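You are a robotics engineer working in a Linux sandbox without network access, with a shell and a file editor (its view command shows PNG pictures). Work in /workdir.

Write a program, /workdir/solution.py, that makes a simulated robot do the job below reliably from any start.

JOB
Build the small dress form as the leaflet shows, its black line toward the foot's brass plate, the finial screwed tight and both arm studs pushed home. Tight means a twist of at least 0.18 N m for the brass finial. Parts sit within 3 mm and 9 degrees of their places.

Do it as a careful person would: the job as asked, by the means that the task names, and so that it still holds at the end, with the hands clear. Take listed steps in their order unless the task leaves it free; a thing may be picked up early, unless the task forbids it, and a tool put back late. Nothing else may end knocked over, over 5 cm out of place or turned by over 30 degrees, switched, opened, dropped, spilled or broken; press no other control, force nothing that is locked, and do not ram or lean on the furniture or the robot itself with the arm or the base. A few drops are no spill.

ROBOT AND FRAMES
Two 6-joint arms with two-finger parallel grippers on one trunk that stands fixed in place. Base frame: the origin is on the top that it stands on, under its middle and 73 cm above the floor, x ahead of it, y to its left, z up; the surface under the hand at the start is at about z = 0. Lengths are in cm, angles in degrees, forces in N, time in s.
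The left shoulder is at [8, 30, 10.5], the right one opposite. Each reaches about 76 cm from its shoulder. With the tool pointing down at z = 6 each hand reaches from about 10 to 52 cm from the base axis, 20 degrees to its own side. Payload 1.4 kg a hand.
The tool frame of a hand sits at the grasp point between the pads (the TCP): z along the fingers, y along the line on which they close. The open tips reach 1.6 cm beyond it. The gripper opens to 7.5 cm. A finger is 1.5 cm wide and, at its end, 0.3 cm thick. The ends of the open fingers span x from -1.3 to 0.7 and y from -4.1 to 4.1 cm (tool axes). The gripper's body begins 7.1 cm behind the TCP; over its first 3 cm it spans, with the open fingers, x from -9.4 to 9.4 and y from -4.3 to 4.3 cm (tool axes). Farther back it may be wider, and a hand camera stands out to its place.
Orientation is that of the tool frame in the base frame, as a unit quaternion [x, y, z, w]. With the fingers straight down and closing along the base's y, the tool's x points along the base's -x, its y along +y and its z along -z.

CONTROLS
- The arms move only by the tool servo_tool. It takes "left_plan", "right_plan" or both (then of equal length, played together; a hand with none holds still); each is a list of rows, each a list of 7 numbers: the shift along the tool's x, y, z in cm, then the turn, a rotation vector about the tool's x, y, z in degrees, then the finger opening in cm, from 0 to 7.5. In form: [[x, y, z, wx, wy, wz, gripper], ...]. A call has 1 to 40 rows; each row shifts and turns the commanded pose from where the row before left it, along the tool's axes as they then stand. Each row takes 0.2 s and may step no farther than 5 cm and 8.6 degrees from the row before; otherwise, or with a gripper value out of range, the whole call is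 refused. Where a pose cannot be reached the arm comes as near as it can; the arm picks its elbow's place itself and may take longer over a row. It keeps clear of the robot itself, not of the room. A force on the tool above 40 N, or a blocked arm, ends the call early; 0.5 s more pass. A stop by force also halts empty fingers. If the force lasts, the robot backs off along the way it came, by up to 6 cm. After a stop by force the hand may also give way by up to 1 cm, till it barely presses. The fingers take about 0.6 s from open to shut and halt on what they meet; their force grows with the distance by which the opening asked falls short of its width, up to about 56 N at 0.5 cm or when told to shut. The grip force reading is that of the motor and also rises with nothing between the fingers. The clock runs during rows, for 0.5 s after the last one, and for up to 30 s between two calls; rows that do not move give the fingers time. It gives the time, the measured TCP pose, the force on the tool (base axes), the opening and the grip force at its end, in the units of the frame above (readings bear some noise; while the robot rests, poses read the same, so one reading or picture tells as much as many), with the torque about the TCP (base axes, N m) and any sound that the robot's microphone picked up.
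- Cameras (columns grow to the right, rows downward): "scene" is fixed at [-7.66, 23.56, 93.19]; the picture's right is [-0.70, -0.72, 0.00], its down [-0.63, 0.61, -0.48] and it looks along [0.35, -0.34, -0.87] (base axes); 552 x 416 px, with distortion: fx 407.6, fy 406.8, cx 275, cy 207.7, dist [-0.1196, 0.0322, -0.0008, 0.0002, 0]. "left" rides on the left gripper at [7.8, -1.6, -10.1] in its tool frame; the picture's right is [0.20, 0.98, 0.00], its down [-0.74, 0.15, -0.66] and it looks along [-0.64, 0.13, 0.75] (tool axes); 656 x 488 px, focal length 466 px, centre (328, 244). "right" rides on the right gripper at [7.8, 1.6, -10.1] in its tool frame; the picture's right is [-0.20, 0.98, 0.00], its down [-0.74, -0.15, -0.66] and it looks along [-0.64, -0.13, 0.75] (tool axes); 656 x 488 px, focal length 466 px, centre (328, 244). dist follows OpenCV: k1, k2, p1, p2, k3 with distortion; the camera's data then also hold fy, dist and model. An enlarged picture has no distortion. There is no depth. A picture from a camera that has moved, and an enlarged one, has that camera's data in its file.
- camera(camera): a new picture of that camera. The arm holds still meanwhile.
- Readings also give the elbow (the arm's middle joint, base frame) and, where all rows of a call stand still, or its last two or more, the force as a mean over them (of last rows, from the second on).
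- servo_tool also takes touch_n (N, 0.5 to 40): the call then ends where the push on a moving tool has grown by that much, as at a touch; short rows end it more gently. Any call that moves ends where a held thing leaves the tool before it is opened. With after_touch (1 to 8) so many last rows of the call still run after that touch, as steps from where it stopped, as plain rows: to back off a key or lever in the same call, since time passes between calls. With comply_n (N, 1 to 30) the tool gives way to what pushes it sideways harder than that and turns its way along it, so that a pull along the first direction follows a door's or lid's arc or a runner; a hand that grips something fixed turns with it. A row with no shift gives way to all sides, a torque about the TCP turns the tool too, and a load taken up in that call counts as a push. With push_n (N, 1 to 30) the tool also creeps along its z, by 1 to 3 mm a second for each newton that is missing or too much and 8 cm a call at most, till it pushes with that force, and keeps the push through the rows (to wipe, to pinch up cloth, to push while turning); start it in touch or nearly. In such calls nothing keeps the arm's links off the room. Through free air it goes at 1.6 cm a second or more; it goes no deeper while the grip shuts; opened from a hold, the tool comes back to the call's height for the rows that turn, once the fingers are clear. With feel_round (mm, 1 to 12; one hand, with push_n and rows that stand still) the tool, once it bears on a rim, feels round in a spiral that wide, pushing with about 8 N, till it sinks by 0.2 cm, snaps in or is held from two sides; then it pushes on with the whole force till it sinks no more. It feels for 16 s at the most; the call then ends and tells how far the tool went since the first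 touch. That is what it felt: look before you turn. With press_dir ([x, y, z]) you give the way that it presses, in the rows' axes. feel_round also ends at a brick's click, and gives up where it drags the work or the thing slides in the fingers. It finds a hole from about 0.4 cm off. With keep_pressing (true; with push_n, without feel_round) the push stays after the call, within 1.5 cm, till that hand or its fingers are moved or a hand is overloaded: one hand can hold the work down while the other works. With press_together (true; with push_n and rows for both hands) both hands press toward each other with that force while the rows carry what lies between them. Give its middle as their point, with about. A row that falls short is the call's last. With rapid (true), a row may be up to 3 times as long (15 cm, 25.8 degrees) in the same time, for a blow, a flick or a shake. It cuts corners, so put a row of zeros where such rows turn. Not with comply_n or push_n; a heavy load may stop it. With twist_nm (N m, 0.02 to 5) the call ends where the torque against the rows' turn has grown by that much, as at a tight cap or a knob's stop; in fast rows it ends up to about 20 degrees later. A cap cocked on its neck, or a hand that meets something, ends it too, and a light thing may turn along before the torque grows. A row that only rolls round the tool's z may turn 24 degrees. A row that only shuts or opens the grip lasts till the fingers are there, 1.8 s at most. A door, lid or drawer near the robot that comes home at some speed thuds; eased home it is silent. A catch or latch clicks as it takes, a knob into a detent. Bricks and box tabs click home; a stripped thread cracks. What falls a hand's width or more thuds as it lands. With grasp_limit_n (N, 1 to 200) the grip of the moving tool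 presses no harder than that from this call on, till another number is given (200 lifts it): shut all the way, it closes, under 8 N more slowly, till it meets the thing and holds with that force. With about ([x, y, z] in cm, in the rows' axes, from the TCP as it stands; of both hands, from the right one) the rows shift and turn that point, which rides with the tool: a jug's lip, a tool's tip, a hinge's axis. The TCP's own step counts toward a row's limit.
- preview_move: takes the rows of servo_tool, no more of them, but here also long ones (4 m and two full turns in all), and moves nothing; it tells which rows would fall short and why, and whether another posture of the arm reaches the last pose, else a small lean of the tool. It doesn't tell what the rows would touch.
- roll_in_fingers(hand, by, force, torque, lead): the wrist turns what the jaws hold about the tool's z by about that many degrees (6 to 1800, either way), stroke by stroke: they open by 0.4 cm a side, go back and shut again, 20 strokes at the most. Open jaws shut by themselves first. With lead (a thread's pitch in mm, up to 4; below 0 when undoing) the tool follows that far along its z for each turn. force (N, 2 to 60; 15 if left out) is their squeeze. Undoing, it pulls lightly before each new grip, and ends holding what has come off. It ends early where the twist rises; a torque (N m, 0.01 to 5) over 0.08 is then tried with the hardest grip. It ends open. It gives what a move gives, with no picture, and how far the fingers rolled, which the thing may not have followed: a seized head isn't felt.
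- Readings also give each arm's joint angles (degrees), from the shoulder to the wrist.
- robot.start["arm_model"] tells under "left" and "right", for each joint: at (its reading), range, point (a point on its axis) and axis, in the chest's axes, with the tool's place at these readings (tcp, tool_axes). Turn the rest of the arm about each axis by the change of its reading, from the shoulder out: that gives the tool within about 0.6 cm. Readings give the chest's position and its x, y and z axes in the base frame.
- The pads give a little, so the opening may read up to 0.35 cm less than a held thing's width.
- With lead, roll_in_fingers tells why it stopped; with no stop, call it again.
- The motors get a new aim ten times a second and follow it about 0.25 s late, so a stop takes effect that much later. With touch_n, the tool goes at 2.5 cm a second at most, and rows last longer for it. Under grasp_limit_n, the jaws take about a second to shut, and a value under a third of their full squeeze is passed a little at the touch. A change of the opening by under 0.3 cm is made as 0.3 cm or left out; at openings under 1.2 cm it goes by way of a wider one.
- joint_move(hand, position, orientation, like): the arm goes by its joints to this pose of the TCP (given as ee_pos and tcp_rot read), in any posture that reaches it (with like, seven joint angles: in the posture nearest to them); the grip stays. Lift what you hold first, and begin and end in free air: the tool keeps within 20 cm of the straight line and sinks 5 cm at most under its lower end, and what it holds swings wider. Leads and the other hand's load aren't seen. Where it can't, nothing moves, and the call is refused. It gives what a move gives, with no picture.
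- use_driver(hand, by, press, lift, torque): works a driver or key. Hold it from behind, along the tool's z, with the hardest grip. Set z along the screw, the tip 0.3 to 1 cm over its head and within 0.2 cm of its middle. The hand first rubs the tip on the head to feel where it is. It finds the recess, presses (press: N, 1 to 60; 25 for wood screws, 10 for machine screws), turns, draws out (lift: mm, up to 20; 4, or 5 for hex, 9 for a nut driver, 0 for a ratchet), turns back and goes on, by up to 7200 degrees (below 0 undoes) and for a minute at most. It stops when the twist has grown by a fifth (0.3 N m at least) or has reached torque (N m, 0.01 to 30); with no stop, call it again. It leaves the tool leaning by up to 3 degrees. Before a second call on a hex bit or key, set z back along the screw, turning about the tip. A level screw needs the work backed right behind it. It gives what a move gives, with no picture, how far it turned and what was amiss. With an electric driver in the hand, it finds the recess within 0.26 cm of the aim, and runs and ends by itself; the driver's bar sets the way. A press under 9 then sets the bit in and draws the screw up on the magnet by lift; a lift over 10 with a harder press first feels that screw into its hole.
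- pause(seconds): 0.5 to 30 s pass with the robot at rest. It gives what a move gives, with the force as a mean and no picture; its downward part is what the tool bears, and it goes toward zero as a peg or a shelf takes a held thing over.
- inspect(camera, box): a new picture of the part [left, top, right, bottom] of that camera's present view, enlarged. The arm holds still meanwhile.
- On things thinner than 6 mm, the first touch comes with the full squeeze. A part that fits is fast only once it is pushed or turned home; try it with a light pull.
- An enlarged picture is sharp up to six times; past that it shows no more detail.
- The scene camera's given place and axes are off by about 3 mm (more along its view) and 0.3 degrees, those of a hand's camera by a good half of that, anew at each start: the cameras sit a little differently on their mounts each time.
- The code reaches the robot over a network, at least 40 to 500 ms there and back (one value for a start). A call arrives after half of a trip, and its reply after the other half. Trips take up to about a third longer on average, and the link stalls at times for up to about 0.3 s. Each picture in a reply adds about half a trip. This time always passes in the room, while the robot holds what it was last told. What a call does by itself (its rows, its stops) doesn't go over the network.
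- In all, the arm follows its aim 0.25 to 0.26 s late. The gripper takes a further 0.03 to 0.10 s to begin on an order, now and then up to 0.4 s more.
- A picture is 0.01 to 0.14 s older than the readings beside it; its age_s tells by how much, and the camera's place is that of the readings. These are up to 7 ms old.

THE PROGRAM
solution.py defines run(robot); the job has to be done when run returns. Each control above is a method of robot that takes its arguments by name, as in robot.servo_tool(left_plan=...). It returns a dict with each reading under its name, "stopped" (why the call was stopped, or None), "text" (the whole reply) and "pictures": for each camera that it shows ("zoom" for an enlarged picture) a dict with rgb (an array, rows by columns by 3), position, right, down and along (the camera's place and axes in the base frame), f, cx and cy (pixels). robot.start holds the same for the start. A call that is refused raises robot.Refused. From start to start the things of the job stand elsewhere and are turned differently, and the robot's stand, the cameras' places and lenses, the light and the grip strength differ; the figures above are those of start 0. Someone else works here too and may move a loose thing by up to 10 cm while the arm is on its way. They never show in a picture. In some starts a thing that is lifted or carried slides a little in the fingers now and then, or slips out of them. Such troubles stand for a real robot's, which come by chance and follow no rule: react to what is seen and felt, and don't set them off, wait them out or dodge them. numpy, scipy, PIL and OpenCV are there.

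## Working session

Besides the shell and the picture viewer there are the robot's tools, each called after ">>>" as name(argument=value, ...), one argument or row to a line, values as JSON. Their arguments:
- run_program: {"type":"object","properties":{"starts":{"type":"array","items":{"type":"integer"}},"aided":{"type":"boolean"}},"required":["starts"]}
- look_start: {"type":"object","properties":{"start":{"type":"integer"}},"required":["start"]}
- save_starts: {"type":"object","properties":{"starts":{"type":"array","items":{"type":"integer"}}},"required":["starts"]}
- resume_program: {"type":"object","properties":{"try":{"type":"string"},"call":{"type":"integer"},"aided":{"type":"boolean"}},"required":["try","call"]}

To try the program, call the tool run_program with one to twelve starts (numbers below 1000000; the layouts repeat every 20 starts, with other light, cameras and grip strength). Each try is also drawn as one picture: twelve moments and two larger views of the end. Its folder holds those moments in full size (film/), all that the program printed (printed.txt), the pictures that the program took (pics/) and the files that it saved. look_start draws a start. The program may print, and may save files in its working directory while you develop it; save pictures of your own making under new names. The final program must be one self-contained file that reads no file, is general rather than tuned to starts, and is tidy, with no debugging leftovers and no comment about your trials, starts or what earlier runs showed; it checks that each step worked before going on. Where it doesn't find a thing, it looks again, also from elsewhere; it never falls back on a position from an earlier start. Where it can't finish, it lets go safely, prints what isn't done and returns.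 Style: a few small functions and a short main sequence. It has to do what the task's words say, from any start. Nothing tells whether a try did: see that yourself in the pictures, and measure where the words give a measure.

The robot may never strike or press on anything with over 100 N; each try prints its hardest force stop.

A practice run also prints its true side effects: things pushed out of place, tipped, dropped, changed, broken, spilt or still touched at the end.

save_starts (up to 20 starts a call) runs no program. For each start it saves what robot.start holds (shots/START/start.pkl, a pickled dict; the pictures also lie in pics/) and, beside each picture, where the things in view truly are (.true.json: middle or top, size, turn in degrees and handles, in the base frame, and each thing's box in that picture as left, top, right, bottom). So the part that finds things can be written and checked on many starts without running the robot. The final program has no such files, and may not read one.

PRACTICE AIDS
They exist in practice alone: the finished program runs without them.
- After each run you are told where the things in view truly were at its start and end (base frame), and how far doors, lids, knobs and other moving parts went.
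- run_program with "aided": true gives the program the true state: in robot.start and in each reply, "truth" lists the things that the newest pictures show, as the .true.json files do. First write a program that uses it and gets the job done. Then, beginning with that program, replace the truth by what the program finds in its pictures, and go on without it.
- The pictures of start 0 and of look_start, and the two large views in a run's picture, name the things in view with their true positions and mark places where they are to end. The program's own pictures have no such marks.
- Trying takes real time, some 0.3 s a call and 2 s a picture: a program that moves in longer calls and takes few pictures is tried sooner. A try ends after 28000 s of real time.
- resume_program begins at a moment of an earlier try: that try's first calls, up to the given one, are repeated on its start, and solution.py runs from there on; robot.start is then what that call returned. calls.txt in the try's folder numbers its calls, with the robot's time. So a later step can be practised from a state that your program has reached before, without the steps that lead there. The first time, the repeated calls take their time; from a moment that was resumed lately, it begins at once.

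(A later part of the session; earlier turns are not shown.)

```bash
cd /workdir && cat src/job.py src/main.py
```

```text
# ---------------------------------------------------------------- fitting parts together

SWUNG = ("hem plate", "hip", "waist")
SWING = swing(-11)


def mate(arm, mouth, inward, side, lean=(10, 9), begin=(0.5, 0.4), play=0.0, push=3.5, shove=2.0):
    """Start a square peg in its slot: lean one corner in, slide it into the slot's corner and straighten.

    inward is 1 when the arm holds the peg and -1 when it holds the slot; play is how far the other part gives."""
    corner = inward * np.array(side)
    leaning = np.multiply(lean, [-side[1], side[0]])

    def leg(slide, share, height, down, across=(0, 0), twist=0.0, rows=3):
        tool = mouth @ pose([*(slide * corner), height], turn([*(share * leaning), twist])) @ inv(arm.hold)
        force = mouth[:3, :3] @ [*(shove * corner * across), -push * down]
        return tool, np.r_[force, np.cross(tool[:3, :3] @ arm.hold[:3, 3], force) / 100], rows

    near, far = -np.array(begin), play + 0.3
    arm.settle(leg(near, 1, 2 - inward / 2, 0)[0], leg(near, 1, 1.15 - 0.55 * inward, 0)[0])
    for legs in ([leg(near, 1, 0, 0, rows=5), leg(near, 1, 0, 1, rows=2)],
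                 [leg(far, 1, -0.1, 1, (0.7, 0.7), rows=8)],
                 [leg(far, 1, -0.2, 1, (1, 0), 3), leg(far, 1, -0.3, 1, (0, 1), -3), leg(far, 1, -0.3, 1, (0.4, 0.4))],
                 [leg(play, 0.4, -0.4, 1, (0.3, 0.3), 2), leg(play / 2, 0, -0.7, 1, twist=-2), leg(0, 0, -1.4, 1)]):
        arm.go(*legs)
        dev_log("  mate", (inv(mouth) @ arm.tool @ arm.hold)[:3, 3], rotvec(inv(mouth) @ arm.tool @ arm.hold), quiet=True)  #dev
    return -(inv(mouth) @ arm.tool @ arm.hold)[2, 3]


def corners_in_reach(arm, mouth, grasp):
    """The corners toward which the arm can lean a part over a mouth, easiest first, with its poses and room to spare."""
    sides = np.array([(1, 1), (-1, -1), (1, -1), (-1, 1)])
    leaning = mouth @ pose([0, 0, 1], turn(11 * np.c_[-sides[:, 1], sides[:, 0], np.zeros(4)])) @ grasp
    reach = arm.joints(leaning)[1]
    order = np.argsort(-reach)[:max((reach > 6).sum(), 1)]
    return sides[order], [mouth @ up(2) @ grasp, *leaning[order]], reach.max()


def join(arm, mouth, inward, *earlier, **how):
    """Line the load up with a thing's mouth and start it there, trying each corner in turn."""
    hover = mouth @ up(2 - inward / 2) @ inv(arm.hold)
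    rest(arm.other)
    arm.travel(up(1.5) @ hover)
    sides, tools, _ = corners_in_reach(arm, mouth, inv(arm.hold))
    dev_log("join", arm.hand, arm.held, sides.tolist(), _, quiet=True)  #dev
    vantage([arm.other], *watching(arm, mouth, tools))
    for attempt in range(10):
        arm.go((hover, 0, 5))
        found = line_up(arm, mouth, *earlier)
        started = mate(arm, found, inward, sides[attempt % len(sides)], **how) > 0.7
        if arm.held == "neck plate" or arm.held == "column" and started:
            found = line_up(arm, mouth, *earlier)
            x, y, depth = (found - arm.tool @ arm.hold)[:3, 3]
            started = depth > 0.27 and np.hypot(x, y) < 1.2
            dev_log("seen in", arm.held, x, y, depth, quiet=True)  #dev
        if started:
            dev_log("joined", arm.held, attempt, quiet=True)  #dev
            return found
    raise Trouble(f"the {arm.held} does not go on")


def swing_back(arm):
    """Let the threaded part pivot in a light grip, so that the gripper's body will pass beside the column."""
    arm.jaws(0, 10)
    arm.go((arm.aim @ SWING, 0, 8))
    arm.hold = inv(SWING) @ arm.hold


def lower(arm, seat, push=3.0):
    """Slide the load down to its seat, rocking it where it binds."""
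    before = np.inf
    for attempt in range(12):
        height = (arm.tool @ arm.hold - seat)[2, 3]
        dev_log("  lower", (inv(seat) @ arm.tool @ arm.hold)[:3, 3], rotvec(inv(seat) @ arm.tool @ arm.hold), quiet=True)  #dev
        if height < 0.7 and before <= 4:
            return
        goal, rock = max(height - 4, 0), 2.5 * (height > before - 0.5)
        ways = [(rock, 0, 0), (0, rock, rock), (-rock, 0, 0), (0, -rock, -rock)] * bool(rock) + [(0, 0, 0)]
        force = (0, 0, -push if goal == 0 else -1)
        arm.go(*[(seat @ pose([0, 0, goal], turn(way)) @ inv(arm.hold), force, 3 if rock else 8) for way in ways])
        before = height
    raise Trouble(f"the {arm.held} does not slide down to its seat")


def build_grips(cell, name, foot, thorough=True):
    """The grips with which an arm can put a part on the form; thorough also asks how well the other arm could watch."""
    if name == "column":
        slants = [(tilt, 0, height) for tilt, height in ((58, 4.6), (58, 7), (66, 6.5), (66, 9), (76, 9), (76, 12))]
        stages, opening = [1.4, 3.4, 9], 4.5
    else:
        slants = [(55, 0, 3.3) if name == "stem" else (45, 0.15 if "plate" in name else 0.3, None)]
        stages, opening = [SEATS[name], (SEATS[name] + 26) / 2, 26, 29.5], opening_for(name)
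    grips, mouth = [], foot @ up(3.38 if name == "column" else 25.4)
    for arm in cell.arms:
        for rank, (tilt, behind, height) in enumerate(slants):
            grasps = np.array([grasp_of(name, heading, tilt, 0, behind, height) for heading in headings_of(name)])
            tools = foot @ up(np.array(stages)) @ grasps[:, None]
            if name in SWUNG:
                tools[:, :2] = tools[:, :2] @ SWING
            costs = strain(arm, np.concatenate([tools, backed(tools[:, :1], 4)], 1), opening, ("foot", *SEATS))
            if name in ROUND:
                costs[costs.argsort()[1:]] = np.inf
            for grasp, cost in zip(grasps[costs < np.inf], costs[costs < np.inf]):
                _, leaning, spare = corners_in_reach(arm, mouth, grasp)
                watched = outlook(arm.other, *watching(arm, mouth, leaning))[0] if thorough else 0
                cost += max(1 - spare / 20, 0) + np.clip(watched - 4, 0, 6) / 2
                grips.append(Grip(arm, grasp, opening, 2 * cost + rank / 2))
    return grips


def fetch(cell, name, grips=None):
    """Take a part with a grip for building, after handing it over the table to where that is possible."""
    for arm in cell.arms:
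        if arm.held == name:
            return arm
    turns, grips = symmetries(name), grips or build_grips(cell, name, cell.places["foot"])
    if not grips:
        raise Trouble(f"no arm can put the {name} on the form")

    def costs(spots):
        places = (spots[:, None] @ turns).reshape(-1, 4, 4)
        return np.array([grip_cost(grip, name, places).reshape(len(spots), -1) for grip in grips])

    if "holder" in company(cell.places, name):
        present(cell, name, table_grips(cell, name) if name in STUDS else grips)
    for _ in range(2):
        sure = name not in LINED or find_line(cell, name)
        bring(cell, name, lambda spots: costs(spots).min((0, 2)))
        if sure:
            break
    else:
        raise Trouble(f"cannot make out the black line of the {name}")
    here = costs(cell.places[name][None])[:, 0]
    grip, by = np.unravel_index(here.argmin(), here.shape)
    cell.places[name] = cell.places[name] @ turns[by]
    take(grips[grip], name)
    checkpoint(cell, "took " + name)  #dev
    return grips[grip].arm


def seat_load(arm, seat, opening):
    """Lower the load to its seat and let go; take hold again if the camera shows it hanging above."""
    name, place = arm.held, arm.places["foot"] @ up(SEATS[arm.held])
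    for _ in range(3):
        lower(arm, seat)
        let_go(arm, opening, place)
        arm.go((backed(arm.aim, 4), 0, 5))
        view = arm.look()
        found = fit([view], MESHES[name], [seat], 1.5, (0.25, 0.25, 0.6, 1.5, 1.5, 3), (name,))
        dev_fit(view, name, found)  #dev
        dev_log("seated", NF[0], name, found.score, (found.pose - seat)[:3, 3], quiet=True)  #dev
        if found.score < 0.45 or (found.pose - seat)[2, 3] < 0.8:
            return
        arm.go((backed(arm.aim, -4), 0, 5))
        arm.places[name] = found.pose
        shut_on(arm, name)
    raise Trouble(f"the {name} does not stay on its seat")


def look_ahead(arm, mouth):
    """Yields a view of a mouth from a little way back, as it is out of the picture from right above."""
    tool = mouth @ inv(arm.hold)
    across = tool[:3, 1]
    tools = np.array([nudge(tool, mouth[:3, 3], np.r_[np.cross([0, 0, back], across), 13 * across]) for back in (8, 10, 6)])
    rest(arm.other)
    for tool in tools[arm.fits(tools)][:1]:
        arm.travel(tool)
        yield arm.look()


def set_column(cell):
    if "column" in company(cell.places, "foot"):
        return
    arm, mouth = fetch(cell, "column"), cell.places["foot"] @ up(3.38)
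    mouth = join(arm, mouth, 1, *look_ahead(arm, mouth))
    seat_load(arm, pose(mouth[:3, 3], rot(2, heading_of(mouth))) @ up(SEATS["column"] - 3.38), 4.5)


def thread(cell, name):
    if name in company(cell.places, "foot"):
        return
    arm, foot = fetch(cell, name), cell.places["foot"]
    begin = (0.35, 0.3) if name in ROUND else (0.3, 0.12)
    mouth = join(arm, foot @ up(25.4), -1, lean=(9, 7), begin=begin, play=1.2, push=3, shove=1.2)
    seat = pose([*foot[:2, 3], mouth[2, 3] - 25.4 + SEATS[name]], foot[:3, :3])
    rest(arm.other)
    if name in SWUNG:
        lower(arm, up(21 - SEATS[name]) @ seat, 0)
        swing_back(arm)
    seat_load(arm, seat, opening_for(name))


# ---------------------------------------------------------------- the building site

@contextmanager
def supposing(cell, foot, without=()):
    """For planning: the form stands finished on this foot, and only the given loose parts are gone from the table."""
    real = dict(cell.places)
    cell.places.update({"foot": foot, **{name: foot @ up(SEATS[name]) for name in ("column", *without)}})
    try:
        yield
    finally:
        cell.places.clear()
        cell.places.update(real)


def site_costs(cell, foot):
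    """How awkward the steps of the job would be, one after the other, with the foot at this place."""
    racked = cell.places["column"] @ symmetries("column")
    with supposing(cell, foot, LOOSE):
        holes = stud_holes(cell).values()
        yield sum(best_presser(arm, hole).cost for arm, hole in zip(cell.arms, holes))
        for name in ("shoulder", "hem plate", "stem", "finial"):
            yield min((grip.cost for grip in build_grips(cell, name, foot, False)), default=np.inf)
        yield min((grip_cost(grip, "column", racked).min() for grip in build_grips(cell, "column", foot, False)),
                  default=np.inf)
        yield sum(min(grip.cost for grip in starting_grips(cell, hole)) for hole in holes)
        yield sum(taking_cost(cell, name) - 1 for name in STUDS)
        yield 40 / max(len(orbit_of(arm, cell.places["finial"])) + 0.1 for arm in cell.arms)
        yield 3 * min(grip.cost for grip in build_grips(cell, "shoulder", foot))
    ends = apply(foot, [(0, 0, 1), (0, 0, 27)])
    hidden = near_sight_lines(cell.scene.eye, ends, MAST[:, :3], MAST[:, 3] + 2).any(0) | ~cell.scene.frames(ends, 20)
    yield 3 * hidden.any()


def in_the_way(cell, name, site, spots):
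    """For each spot of a loose part, infinite if it is on the site or could not be taken beside the form."""
    near = np.linalg.norm((spots - site)[:, :2, 3], axis=1) - BLOCKS[name][0][2] - 6.8
    with supposing(cell, site, [other for other in LOOSE if SEATS[other] < SEATS[name]]):
        costs = taking_costs(cell, name, spots)
    return np.where((near > 1.2) & (costs < 4), 0, np.inf)


def choose_site(cell):
    """The place for the foot at which both arms get at the form best, with few parts to be cleared away."""
    foot, options = cell.places["foot"], []
    moving = np.array([taking_cost(cell, name) for name in LOOSE]).clip(max=8)
    grid = np.mgrid[18:43:2, -14:15:2, 60:121:6].reshape(3, -1).T
    for x, y, heading in grid[np.abs((grid - (26, 0, 90)) / (1, 1, 4)).sum(1).argsort()]:
        site = upright((x, y, 0), heading + 180 * (abs(wrap(heading - heading_of(foot))) > 90))
        if free_space(cell.places, site[:3, 3], ("foot", *LOOSE)) > 8.2:
            crowd = np.array([free_space({name: cell.places[name]}, site[:3, 3]) for name in LOOSE])
            total = 0.5 * moving[crowd < 9].sum() + 0.2 * (crowd < 12).sum()
            for cost in site_costs(cell, site):
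                total += cost
                if total > min((option[0] for option in options), default=1e3):
                    break
            else:
                options.append((total, site))
    if not options:
        raise Trouble("there is no place where the arms can build the form")
    dev_log("site", options[-1][0], options[-1][1][:2, 3], heading_of(options[-1][1]), quiet=True)  #dev
    return options[-1][1]


def astray(place, most_shift, most_angle, spots):
    shift, angle = gap(place, spots)
    return np.where((shift < most_shift) & (angle < most_angle), 0, np.inf)


def place_foot(cell):
    site = choose_site(cell)
    for name in LOOSE:
        if in_the_way(cell, name, site, cell.places[name][None])[0]:
            bring(cell, name, lambda spots: in_the_way(cell, name, site, spots) + (16 - gap(site, spots)[0]).clip(0) / 6)
    bring(cell, "foot", partial(astray, site, 1.2, 4), [site])


def return_holder(cell):
    targets = cell.holder_place @ upright(RANDOM.uniform(-1.2, 1.2, (30, 3)), RANDOM.uniform(-7, 7, 30))
    bring(cell, "holder", partial(astray, cell.holder_place, 3.2, 18), targets)


# ---------------------------------------------------------------- the finished form

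def lean_of(cell):
    """How far the finial stands beside the foot's axis, by the scene camera; None if that cannot be seen."""
    points = apply(cell.places["foot"], [(0, 0, 27), (5, 0, 1), (-5, 0, 1), (0, 5, 1), (0, -5, 1)])
    for arm in cell.arms:
        stand_aside(arm, cell.scene.eye, points)
    view, shifts = cell.overview(points[:3]), []
    for group in ({"foot": cell.places["foot"]}, crown(cell.places)):
        place = next(iter(group.values()))
        mesh = joined({name: inv(place) @ at for name, at in group.items()})
        found = fit([view], mesh, [place], 2.5, (1, 1, 0.02, 0.5, 0.5, 3), (*group, "column"))
        dev_log("lean", found.score, found.seen, (found.pose - place)[:3, 3], quiet=True)  #dev
        if found.score < 0.3:
            return None
        shifts.append((found.pose - place)[:3, 3] * [1, 1, 0])
    return shifts[1] - shifts[0]


def straighten(cell):
    """The column has play in the foot and can stay leaning; stand it upright by the finial."""
    for attempt in range(5):
        lean, finial = lean_of(cell), cell.places["finial"]
        if attempt if lean is None else np.linalg.norm(lean) < 0.32 + 0.05 * attempt:
            return
        arm, grasps = go_to_finial(cell)
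        axis, grasp = sweep_back(arm, finial, grasps), grasps[len(grasps) // 2]
        arm.go(*[(axis @ grasp, 0, 1) for grasp in grasps[:len(grasps) // 2]])
        arm.settle(up(0.5) @ axis @ grasp, axis @ grasp, 0.2)
        arm.jaws(0, 15)
        goal = pose((finial - axis)[:3, 3] * [1, 1, 0] if lean is None else -lean) @ arm.tool
        for _ in range(2):
            arm.go((goal, 0, 6))
            arm.trim()
        arm.jaws(3.2)
        arm.jaws(5.5)
        arm.go((backed(arm.aim, 4), 0, 4))
    raise Trouble("the form does not stay upright")


# ---------------------------------------------------------------- the whole job

def keep_track(cell):
    """Notice the loose things at whose places the scene camera shows bare table."""
    view = View(cell.robot.camera(camera="scene")["pictures"]["scene"], cell.blocked)
    for name in ("holder", *LOOSE):
        if name in cell.places and cell.places[name][2, 3] < 0.6:
            _, y, a, b, _, _, top = BLOCKS[name][0]
            inside, around = (apply(cell.places[name], ring(z, share * a, share * b, 2) + [0, y, 0])
                              for z, share in ((top, 0.7), (0, 2.2)))
            inside, around = inside[view.shows(inside, (name,))], around[view.shows(around)]
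            if min(len(inside), len(around)) > 12:
                tints = [np.median(tint(sample(view.rgb, view.project(points))), 0) for points in (inside, around)]
                if np.linalg.norm((tints[0] - tints[1]) / TINT_SPREAD) < 0.5:
                    dev_log("gone", name, tints[0] - tints[1])  #dev
                    find_again(cell, name)


def put_aside(cell, arm):
    """Set the load down at the easiest free spot."""
    pitch = pitch_for(arm.held, arm.tool @ arm.hold)
    grip, spots = Grip(arm, inv(arm.hold), opening_for(arm.held), 0), free_spots(cell, arm.held, pitch, 1000)
    costs = putting_cost(grip, arm.held, spots) + gap(arm.tool, spots)[0] / 50
    if np.isinf(costs).all():
        raise Trouble(f"no place to put the {arm.held} down")
    set_down(grip, spots[costs.argmin()])


def come_clear(arm):
    """After a mishap, draw the hand back from whatever it stands at; a threaded load goes up off the column."""
    arm.anchor()
    if arm.held in SEATS:
        x, y, z = (inv(arm.places["foot"]) @ arm.tool @ arm.hold)[:3, 3]
        top = 4 if np.hypot(x, y) > 3 or arm.held == "column" else 27.5
        arm.go((up(max(top + 1 - z, 0)) @ arm.aim, 0, int(2 * (top - z))))
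    elif arm.room(arm.q[None])[0] < 1:
        if not arm.held and arm.width > 0.5:
            arm.jaws(arm.width + 1.5)
        ways = np.array([backed(arm.aim, 4), up(4) @ arm.aim, up(2) @ backed(arm.aim, 3)])
        q, reach = arm.joints(ways)
        with suppress(OutOfReach):
            arm.go((ways[np.argmax(arm.room(q) + reach.clip(max=0))], 0, 6))


def note_drop(cell, arm):
    """Take note of a load that has left the fingers; returns it in a list if it has to be looked for."""
    name, load, foot = arm.held, arm.tool @ arm.hold, cell.places.get("foot")
    arm.held, arm.weight = None, 0.0
    if name in SEATS and name != "finial":
        x, y, z = (inv(foot) @ load)[:3, 3]
        if np.hypot(x, y) < 1.5 and z < (2.8 if name == "column" else 24.8):
            cell.places[name] = foot @ up(SEATS[name])
            return []
    put(cell.places, arm.load, settled(name, load))
    cell.fallen.add(name)
    return [name]


def recover(cell, trouble):
    """Free the hands and find what has been lost, so that the step can begin anew."""
    lost = [trouble.name] if isinstance(trouble, Lost) else []
    for arm in cell.arms:
        if arm.held:
            arm.jaws(0)
        if arm.held and arm.width < 0.5:
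            lost = [name for name in lost if name != arm.held] + note_drop(cell, arm)
        come_clear(arm)
    for arm in cell.arms:
        if arm.held and arm.held != "column":
            lost = [name for name in lost if name != arm.held]
            check_hold(arm)
            put_aside(cell, arm)
    for name in dict.fromkeys(lost):
        if name in cell.places:
            find_again(cell, name)


def persist(cell, step, *names):
    """Carry out a step, and after a mishap put things in order and begin it again."""
    trouble = None
    for _ in range(6):
        try:
            if trouble:
                recover(cell, trouble)
            keep_track(cell)
            for name in sorted(cell.fallen):
                stand_up(cell, name)
            return step(cell, *names)
        except Trouble as error:
            trouble = error
            dev_trouble(cell, trouble)  #dev
    raise trouble


def withdraw(cell):
    """Put down whatever the hands hold and fold the arms back."""
    with suppress(Trouble):
        for arm in cell.arms:
            come_clear(arm)
            if arm.held:
                put_aside(cell, arm)
    for arm in cell.arms:
        with suppress(Trouble):
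            rest(arm)


STEPS = {
    "find the parts": (survey,),
    "place the foot": (place_foot,),
    "set the column": (set_column,),
    **{f"thread the {name}": (thread, name) for name in list(SEATS)[1:-1]},
    "start the finial": (start_finial,),
    "tighten the finial": (tighten_finial,),
    **{f"push {name} home": (fit_stud, name) for name in STUDS},
    "leave the holder at its place": (return_holder,),
    "stand the form upright": (straighten,),
}


def run(robot):
    cell, todo = Cell(robot), dict(STEPS)
    cell = start(robot); todo = {k: v for k, v in todo.items() if k not in cell.__dict__.setdefault("done", [])}  #dev
    try:
        for title, step in list(todo.items()):
            persist(cell, *step)
            del todo[title]
            cell.done.append(title); checkpoint(cell, "%02d" % len(cell.done))  #dev
        print("The dress form is built.")
    except (Trouble, robot.Refused) as trouble:
        print(f"Stopped: {trouble}. Not done: {', '.join(todo)}.")
    withdraw(cell)
    dev_end(cell)  #dev
```

```bash
cd /workdir && cat src/hand.py && cat tools/sim.py
```

```text
# ---------------------------------------------------------------- taking and setting down

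WEIGHTS = {"foot": 11.5, "column": 3.0, "holder": 1.5, "hip": 0.8, "finial": 0.8}
NEAR = (0.8, 0.8, 0.2, 0.6, 0.6, 4)
IN_HAND = (0.5, 0.5, 0.3, 1.5, 1.5, 1.5)
SWINGS = np.arange(-30, 31, 6)
Grip = namedtuple("Grip", "arm grasp opening cost")


class Lost(Trouble):
    """A thing is not where it was believed to be."""

    def __init__(self, name):
        super().__init__(f"the {name} is not where it was")
        self.name = name


def backed(tool, distance=6.0):
    return tool @ up(-distance)


def nearby(view, place, turns=(0,), depths=(0, -0.8, 0.8)):
    """Guesses round a pose: nearer, farther and turned."""
    ray = (place[:3, 3] - view.eye) / np.linalg.norm(place[:3, 3] - view.eye)
    return [nudge(place, place[:3, 3], np.r_[depth * ray * [1, 1, 0], 0, 0, by]) for depth in depths for by in turns]


def locate(arm, name, spread=NEAR):
    """Measure a thing's place with the hand's camera, together with what it sits on or carries."""
    view, group = arm.look(), company(arm.places, name)
    name = next(iter(group))
    before, rigid = arm.places[name], {name: np.eye(4)} if name == "foot" else group
    turns = (0,) if name in ROUND and pitch_of(before) < 45 else (0, -8, 8, -16, 16, -24, -32)[:7 if name == "foot" else 3]
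    found = fit([view], joined(rigid), nearby(view, before, turns), 2, spread, rigid)
    dev_fit(view, name, found, joined(rigid), rigid)  #dev
    dev_log("locate", NF[0], name, found.score, found.seen, found.pose[:3, 3] - before[:3, 3], rotvec(found.pose @ inv(before)), quiet=True)  #dev
    if found.seen > 0.1 or not arm.held:
        if found.score + 0.1 * (name in DIM_EDGED) < 0.45:
            raise Lost(name)
        put(arm.places, group, pose(found.pose[:3, 3], rot(2, rotvec(found.pose @ inv(before))[2]) @ before[:3, :3]))
    return view


def swing(by):
    """A turn about the line between the pads."""
    return up(1.2) @ pose(rotation=rot(1, by)) @ up(-1.2)


def look_at_load(arm):
    """A view of the load. It can swing between the pads, which is believed if that fits the view clearly better."""
    if arm.width < 0.5:
        raise Lost(arm.held)
    view, holds = arm.look(), swing(SWINGS) @ arm.hold
    scores = np.array([fit([view], MESHES[arm.held], [load], 1, IN_HAND, (arm.held,)).score for load in arm.tool @ holds])
    best = np.argmax(scores - 0.08 * (SWINGS != 0) - np.abs(SWINGS) / 400)
    if SWINGS[best]: dev_log("swung", arm.held, SWINGS[best], scores, quiet=True)  #dev
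    if scores[best] > 0.5:
        arm.hold = holds[best]
    return view


def check_hold(arm):
    """Measure how the load sits in the fingers."""
    view = look_at_load(arm)
    tool = arm.tool_at(view.q)
    found = fit([view], MESHES[arm.held], nearby(view, tool @ arm.hold, depths=(0, -0.4, 0.4)), 1, IN_HAND, (arm.held,))
    dev_fit(view, arm.held, found)  #dev
    dev_log("hold", NF[0], arm.held, found.score, found.seen, arm.width, found.pose[:3, 3] - (tool @ arm.hold)[:3, 3], rotvec(found.pose @ inv(tool @ arm.hold)), quiet=True)  #dev
    if found.score > 0.4:
        arm.hold = inv(tool) @ found.pose


def look_down_at(arm, name, tool):
    """Locate a thing from higher up than a flat grip would see it."""
    heading, point = np.degrees(np.arctan2(tool[1, 2], tool[0, 2])), arm.places[name][:3, 3] + [0, 0, 2]
    tools = np.array([backed(tool_pose(point, heading + by, tilt), distance)
                      for tilt in (40, 30, 20) for distance in (8, 11, 14) for by in (0, 15, -15)])
    for tool in tools[arm.fits(tools, room=1.5)][:1]:
        arm.travel(tool)
        locate(arm, name)


def close_on(grip, name):
    arm = grip.arm
    rest(arm.other)
    arm.jaws(grip.opening)
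    if name == "column":
        look_down_at(arm, name, arm.places[name] @ grip.grasp)
    arm.travel(backed(arm.places[name] @ grip.grasp))
    locate(arm, name)
    tool = arm.places[name] @ grip.grasp
    arm.settle(backed(tool, 3), backed(tool, 1.5), 0.35)
    if name in STUDS:
        locate(arm, name)
        tool = arm.places[name] @ grip.grasp
    arm.settle(backed(tool, 1.5), tool, 0.18)
    dev_log("at", (inv(tool) @ arm.tool)[:3, 3], rotvec(inv(tool) @ arm.tool), arm.bias, quiet=True)  #dev
    shut_on(arm, name)
    arm.hold[1, 3] = inv(grip.grasp)[1, 3]


def shut_on(arm, name):
    """Shut gently first, so that a thing that is not caught squarely is not flung away."""
    arm.jaws(0, 6)
    arm.jaws(0)
    dev_log("shut", name, arm.width, quiet=True)  #dev
    arm.load = company(arm.places, name) if name == "holder" else {name: np.eye(4)}
    arm.held, arm.hold, arm.weight = name, inv(arm.tool) @ arm.places[name], WEIGHTS.get(name, 0.3)
    arm.force[2] = -arm.weight
    for member in arm.load:
        del arm.places[member]


def pin_holder(arm, keep_off):
    """Press the holder to the table with shut fingertips, if that can be done clear of the other hand's poses."""
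    x, y, heading, tilt = RANDOM.uniform((-4, -5, 0, -25), (4, 5, 360, 48), (4000, 4)).T
    tools = arm.places["holder"] @ backed(tool_pose(np.c_[x, y, np.full(len(x), 0.8)], heading, tilt), 1.6)
    costs = strain(arm, up(np.array([1, 5])) @ tools[:, None], 0, ()) + np.abs(tilt) / 50
    good = np.flatnonzero(costs < np.inf)
    for tool in keep_off:
        apart = arm.apart(arm.joints(tools[good])[0], arm.other.joints(tool)[0], 0)
        costs[good] += np.where(apart > 2, 6 / apart.clip(1, 8), np.inf)
    dev_log("pin", costs.min(), (costs < np.inf).sum(), quiet=True)  #dev
    if costs.min() < np.inf:
        tool = tools[costs.argmin()]
        arm.jaws(0)
        arm.travel(up(5) @ tool)
        arm.go((up(1) @ tool, 0, 4))
        arm.trim()
        arm.go((tool, 0, 3), (tool, (0, 0, -8), 6))
        return arm


def unpin(arm):
    if arm.force[2] < 0:
        arm.go((arm.aim, 0, 5), (up(5) @ arm.aim, 0, 5))
        rest(arm)


def pull(arm, name, attempt):
    """Rock a part outward while the other hand watches the holder, or after two attempts pins it.

    If the holder comes along, it is pushed back. Returns how far the part has come out."""
    def seat():
        with suppress(Lost):
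            locate(eye, "holder", IN_HAND)
        return arm.places["holder"] @ RACKED[name]

    part, axis = arm.tool @ arm.hold, arm.places["holder"][:3, :3] @ RACKED[name][:3, 2].round()
    pivot = part[:3, 3] + axis
    level = nudge(arm.aim, pivot, np.r_[0, 0, 0, np.degrees(np.cross(part[:3, 2], axis))])
    way = [level, pose(4 * axis) @ level, pose(4 * axis + [0, 0, 6]) @ level]
    watch = "holder", pivot, lambda sights: 4 * np.abs(sights @ axis), way
    eye = attempt > 1 and pin_holder(arm.other, way[:2]) or vantage([arm.other], *watch) or arm
    rocks = (2, 3, 4.5)[attempt % 3] * np.array([(1, 0), (0, 1), (-1, 0), (0, -1), (0, 0)]) @ part[:3, :2].T
    first = seat()
    for stage in range(4):
        arm.go(*[(nudge(level, pivot, np.r_[0.25 * (5 * stage + k) * axis, rock]), (0, 0, -1), 3)
                 for k, rock in enumerate(rocks, 1)])
        moved = (seat() - first)[:3, 3] @ axis
        drawn = (arm.tool @ arm.hold - part)[:3, 3] @ axis - moved
        dev_log("drawn", name, eye.hand, drawn, "moved", moved, quiet=True)  #dev
        if drawn > 2.8:
            break
        if moved > 0.8 and drawn < 1.4:
            arm.go((pose(drawn * axis) @ level, 0, 8))
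            break
    unpin(arm.other)
    put(arm.places, company(arm.places, "holder"), settled("holder", arm.places["holder"]))
    return drawn


def draw_out(grip, name):
    """Ease a part out of the light holder. A grip too far in pinches the holder as well; one too far out slips off."""
    arm, racked = grip.arm, company(grip.arm.places, name)[name]
    out, drawn, empty = 0.3, 0.0, 0
    for attempt in range(9):
        if not arm.held:
            close_on(grip._replace(grasp=up(out) @ grip.grasp), name)
        if arm.width > 0.5:
            out, drawn = out + 0.15, drawn + pull(arm, name, attempt - empty)
        else:
            out, drawn, empty = out - 0.2, 0.0, empty + 1
        if empty == 3:
            raise Lost(name)
        if drawn > 2.4:
            return
        if drawn < 0.8:
            let_go(arm, grip.opening, arm.places["holder"] @ racked)
            arm.go((backed(arm.aim), 0, 5))
            drawn = 0.0
    raise Trouble(f"the {name} does not come out of the holder")


def take(grip, name):
    arm = grip.arm
    if name in RACKED and "holder" in company(arm.places, name):
        draw_out(grip, name)
    else:
        close_on(grip, name)
    arm.go((up(1) @ arm.aim, 0, 4), (up(3.5 if name == "column" else 6) @ arm.aim, 0, 5))
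    check_hold(arm)


def let_go(arm, opening, place):
    arm.go((arm.aim, (0, 0, -arm.weight), 2))
    arm.jaws(opening)
    put(arm.places, arm.load, place)
    arm.force[2] += arm.weight
    arm.held, arm.weight = None, 0.0


def unrolled(name, grasp):
    """The grasp for setting down: a stud's is turned about its axis until the fingers open level."""
    roll = np.degrees(np.arctan(grasp[0, 1] / grasp[1, 1])) if name in STUDS and abs(grasp[2, 1]) < 0.7 else 0
    return pose(rotation=rot(2, roll)) @ grasp


def set_down(grip, place):
    arm, name = grip.arm, grip.arm.held
    arm.hold = inv(unrolled(name, inv(arm.hold)))
    tool = place @ inv(arm.hold)
    rest(arm.other)
    arm.travel(up(6) @ tool)
    arm.go((up(1.5) @ tool, 0, 4))
    arm.trim()
    arm.go((tool, 0, 4), (up(-0.1) @ tool, (0, 0, -arm.weight - 1), 3))
    let_go(arm, arm.width + 0.7, settled(name, arm.tool @ arm.hold))
    arm.jaws(grip.opening)
    arm.go((backed(tool), 0, 5))
    locate(arm, name)


def outlook(arm, name, point, awkward, keep_off=(), cut_off=(), count=12000):
    """The cost and posture of the best place for a hand's camera to see a point on a thing.

    awkward rates the directions of sight; keep_off holds tool poses that the other arm is going to take,
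    cut_off postures to which there is no way."""
    azimuth, dip, roll, distance = RANDOM.uniform((0, 10, 0, 20), (360, 68, 360, 52), (count, 4)).T
    sights = rot(2, azimuth) @ rot(1, 90 + dip)
    cameras = pose(point - sights[:, :, 2] * distance[:, None], sights @ rot(2, roll) @ rot(0, -14))
    q, reach = arm.joints(cameras @ inv(arm.mount))
    cost = awkward(sights[:, :, 2]) + np.abs(dip - 32) / 20 + distance / 12 + np.abs(q - arm.posture).max(1) / 200
    for posture in cut_off:
        cost[np.abs(q - posture)[:, :3].max(1) < 25] = np.inf
    good = np.flatnonzero((reach > 8) & (cost < 10))
    good = good[arm.room(q[good], 7.5, alone=True) > 3]
    for tool in keep_off:
        good = good[arm.apart(q[good], arm.other.joints(tool)[0], 7.5) > 7]
    for k in good[np.argsort(cost[good])]:
        if not behind_things(arm.places, cameras[k, :3, 3], point[None], company(arm.places, name))[0]:
            return cost[k], q[k]
    return np.inf, None


def vantage(arms, *wish):
    """Take the hand with the best outlook there; returns its arm, or None if neither has one."""
    cut_off = []
    for count in (25000, 100000, 100000, 100000):
        options = [(*outlook(arm, *wish, cut_off=cut_off, count=count), arm) for arm in arms]
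        cost, q, arm = min(options, key=lambda option: option[0])
        dev_log("NO vantage" if q is None else "vantage", arm.hand, wish[0], cost, q, quiet=True)  #dev
        if q is None:
            continue
        if arm.other in arms:
            rest(arm.other)
        with suppress(OutOfReach):
            arm.travel(arm.tool_at(q))
            arm.jaws(7.5)
            return arm
        cut_off.append(q)


def watching(worker, mouth, tools):
    """The wish to see a mouth on the form across the line of sight of the hand that works there in these poses."""
    point = apply(mouth, [0, 0, 1])[0]
    along = unit(point - (tools[0] @ worker.mount)[:3, 3])
    return "foot", point, lambda sights: 3 * np.abs(sights @ along) + 6 * (sights @ mouth[:3, 2]).clip(0), tools


def find_line(cell, name):
    """Look at a slice's long side until it is clear where its black line is; returns whether it is."""
    for _ in range(4):
        place = cell.places[name]
        arm = vantage(cell.arms, name, place[:3, 3] + [0, 0, 1], lambda sights: 14 * (1 - np.abs(sights @ place[:3, 1]))**2)
        if not arm:
            break
        view = locate(arm, name)
        place = cell.places[name]
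        turned = place @ pose([0, 2 * BLOCKS[name][0][1], 0], rot(2, 180))
        front_shows = apply(inv(place), view.eye)[0, 1] < 0
        vote = line_vote(view, name, place) if front_shows else -line_vote(view, name, turned)
        dev_log("line", name, front_shows, vote, OPT[-1:] and OPT[-1][0][0], quiet=vote > 0)  #dev
        if vote > 0:
            return True
        if vote < 0:
            cell.places[name] = turned
    return False


def triangulate(views, places, point, least=0.36, through=(), reach=1.6):
    """How some things have moved together, from several views, each trusted across its line of sight to a point."""
    mesh, guess = joined({name: pose(-point) @ place for name, place in places.items()}), pose(point)
    stiffness, pull = np.diag(1 / np.square(IN_HAND)), np.zeros(6)
    for whole in views:
        view = copy(whole)
        view.blocked = lambda eye, points, skip: whole.blocked(eye, points, skip) | (cdist(points, [point])[:, 0] > 8)
        found = fit([view], mesh, nearby(view, guess, depths=(0, -0.7, 0.7)), reach, IN_HAND, (*places, *through))
        step = np.r_[found.pose[:3, 3] - point, rotvec(found.pose)]
        dev_fit(view, next(iter(places)), found, mesh, (*places, *through))  #dev
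        dev_log("  tri", NF[0], next(iter(places)), found.score, found.seen, step, quiet=True)  #dev
        if found.score > least:
            along = np.outer(*[unit(point - view.eye)] * 2)
            trust = block_diag((np.eye(3) - along) / 0.05**2 + along / 0.5**2, (np.eye(3) - along) / 2**2 + along / 0.6**2)
            stiffness, pull = stiffness + trust, pull + trust @ step
    if not pull.any():
        raise Lost(next(iter(places)))
    return nudge(np.eye(4), point, np.linalg.solve(stiffness, pull))


def stack(places):
    """The column with what is on it, or the bare foot."""
    return {name: places[name] for name in list(company(places, "foot"))[1:] or ["foot"]}


def tie(view, places):
    """Correct a view's camera by where it shows things whose places are trusted."""
    point = next(iter(places.values()))[:3, 3]
    for reach, least in ((3, 0.3), (0.8, 0.42)):
        moved = triangulate([view], places, point, least, reach=reach)
        view.camera = pose(point - apply(moved, point)[0]) @ view.camera


def both_views(arm):
    """Views through both hands' cameras, tied together by the load, whose hold is measured anew."""
    own, other = look_at_load(arm), arm.other.look()
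    load = arm.tool @ arm.hold
    load = triangulate([own], {arm.held: load}, load[:3, 3]) @ load
    arm.hold = inv(arm.tool) @ load
    with suppress(Lost):
        tie(other, {arm.held: load})
        return own, other
    return own,


def line_up(arm, mouth, *earlier):
    """Where a mouth on the form really is."""
    return triangulate(both_views(arm) + earlier, stack(arm.places), mouth[:3, 3], 0.32) @ mouth
exec(open('/workdir/tools/off.py').read())
os.makedirs('/tmp/simwd',exist_ok=True)
class Kin:
    class Refused(Exception): pass
    def __init__(s):
        s.T={h:forward(h,np.array([25 if h=='left' else -25,-50,120,10,0,0.])) for h in BASE};s.w=dict(left=7.5,right=7.5);s.t=0;s.start=s.reply();s.cell=None
    def reply(s):
        r=dict(stopped=None,text='',t=round(s.t))
        for h,T in s.T.items(): r.update({h+'_ee_pos':T[:3,3],h+'_tcp_rot':Rotation.from_matrix(T[:3,:3]).as_quat(),h+'_grip_width':s.w[h]})
        return r
    def preview_move(s,**k): return dict(text='every row is in reach')
    def servo_tool(s,**k):
        for h in BASE:
            for r in k.get(h+'_plan',[]): s.T[h]=s.T[h]@pose(r[:3],turn(r[3:6]));s.t+=.2;s.w[h]=r[6] or (s.w[h] if getattr(s.cell,h).held or k.get("grasp_limit_n")==6 else s.w[h]-2.3)
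        s.t+=1;return s.reply()
    def joint_move(s,**k): return s.reply()
def locate(arm,name): pass
def check_hold(arm): pass
def dev_preview(*a): pass
LOG=[]
def dev_log(*a,quiet=False): LOG.append(' '.join(map(fmt,a)))
def simcell(T):
    c=Cell.__new__(Cell);c.robot=Kin();c.robot.cell=c;c.places=dict(T)
    if 'holder' in T: c.places.update({n:T['holder']@a for n,a in RACKED.items()})
    c.left,c.right=c.arms=[Arm(c.robot,h,c.places) for h in('left','right')];c.left.other,c.right.other=c.right,c.left
    for a in c.arms: a.mount=mount0(a.hand);a.doubt=0
    c.top=cv2.convexHull(np.array([p[:2,3] for p in T.values()]+[b[:2] for b in BASE.values()],'f4'));return c
def dev_reply(a): pass
def line_up(arm,name,mouth): return mouth
def checkpoint(c,tag): pass
def simck(path,s=5):
    st=pickle.load(open(path,'rb'));c=simcell(layout(s));c.places.clear();c.places.update(st['cell'].pop('places'));c.__dict__.update(st['cell'])
    for a,d in zip(c.arms,st['arms']): a.__dict__.update(d);c.robot.T[a.hand]=a.command;a.reply=st['reply']
    return c
class FV: eye=np.zeros(3)
def locate(arm,name):
    v=FV();v.eye=(arm.tool@arm.mount)[:3,3];return v
def line_vote(view,name,place): return 1 if place is SIMC[-1].places[name] else -1
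SIMC=[];_sc=simcell
def simcell(T): SIMC.append(_sc(T));return SIMC[-1]
def line_up(arm,mouth): return mouth
def locate(arm,name,spread=None,e=None):
    v=FV();v.eye=(arm.tool@arm.mount)[:3,3];return v
def triangulate(*a): return np.eye(4)
def tie(*a): pass
def fit(views,mesh,guesses,*a,**k): return Fit(guesses[0]@up(-.4*(mesh in(MESHES['stud 1'],MESHES['stud 2']))),.8,1)
def dev_fit(*a): pass
def true_studs(c): pass
def keep_track(c): pass
def survey(c): pass
Arm.look=lambda a:None
LEAN=[0]
def lean_of(c):
    for a in c.arms: stand_aside(a,c.scene.eye,apply(c.places['foot'],[(0,0,27),(0,0,1)]))
    LEAN[0]+=1;return np.array([LEAN[0]%2,0,0.])
_rp=Kin.reply
def _reply(s):
    r=_rp(s);s.n=getattr(s,'n',0)+1
    for h in BASE:
        r[h+'_moment']=[0,0,.5];r[h+'_contact_force']=np.zeros(3)
        a=getattr(getattr(s,'cell',None),h,None)
        if a and a.held in STUDS and abs((a.aim@a.hold)[2,3]-21.08)>.9 and abs((a.aim@a.hold)[2,3]-21.08)<1.1: r[h+'_ee_pos']=r[h+'_ee_pos']-[0,0,(a.aim@a.hold)[2,3]-21.08]
    return r
Kin.reply=_reply
def simrun(s):
    c=simcell(layout(s));c.holes=None;j=json.load(open(f'/workdir/shots/{s}/pics/000_scene.json'));c.scene=View(dict(pickle.load(open(f'/workdir/shots/{s}/start.pkl','rb'))['pictures']['scene']),c.blocked);LOG.clear();T=[]
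    for title,step in STEPS.items():
        t=time.time()
        for k in range(3):
            try:
                if k: recover(c,Trouble())
                step[0](c,*step[1:]);break
            except Trouble as e:
                import traceback;print('  ',s,title,'FAIL',e,[f.name for f in traceback.extract_tb(e.__traceback__)[1:]])
        else: break
        T.append(round(time.time()-t))
    print(s,[l for l in LOG if l.startswith(('site','NO','drag','pin'))],'moves',' '.join(l.split()[1] for l in LOG if l.startswith('move')),'t',round(c.robot.t),'cpu',T[1:2],sum(T));return c
del STEPS['find the parts']
Arm.bent=lambda a,q,f:forward(a.hand,q)
def both_views(arm): return None,None
def bare_hole(v,h,l=0): return None
def look_over(c,n): return pitch_of(c.places[n])
_sc2=simcell
def simcell(T):
    c=_sc2(T);c.fallen=set();c.twists=[];c.holder_place=T.get('holder');return c
def line_up(arm,mouth,*e): return mouth
def triangulate(*a,**k): return np.eye(4)
```

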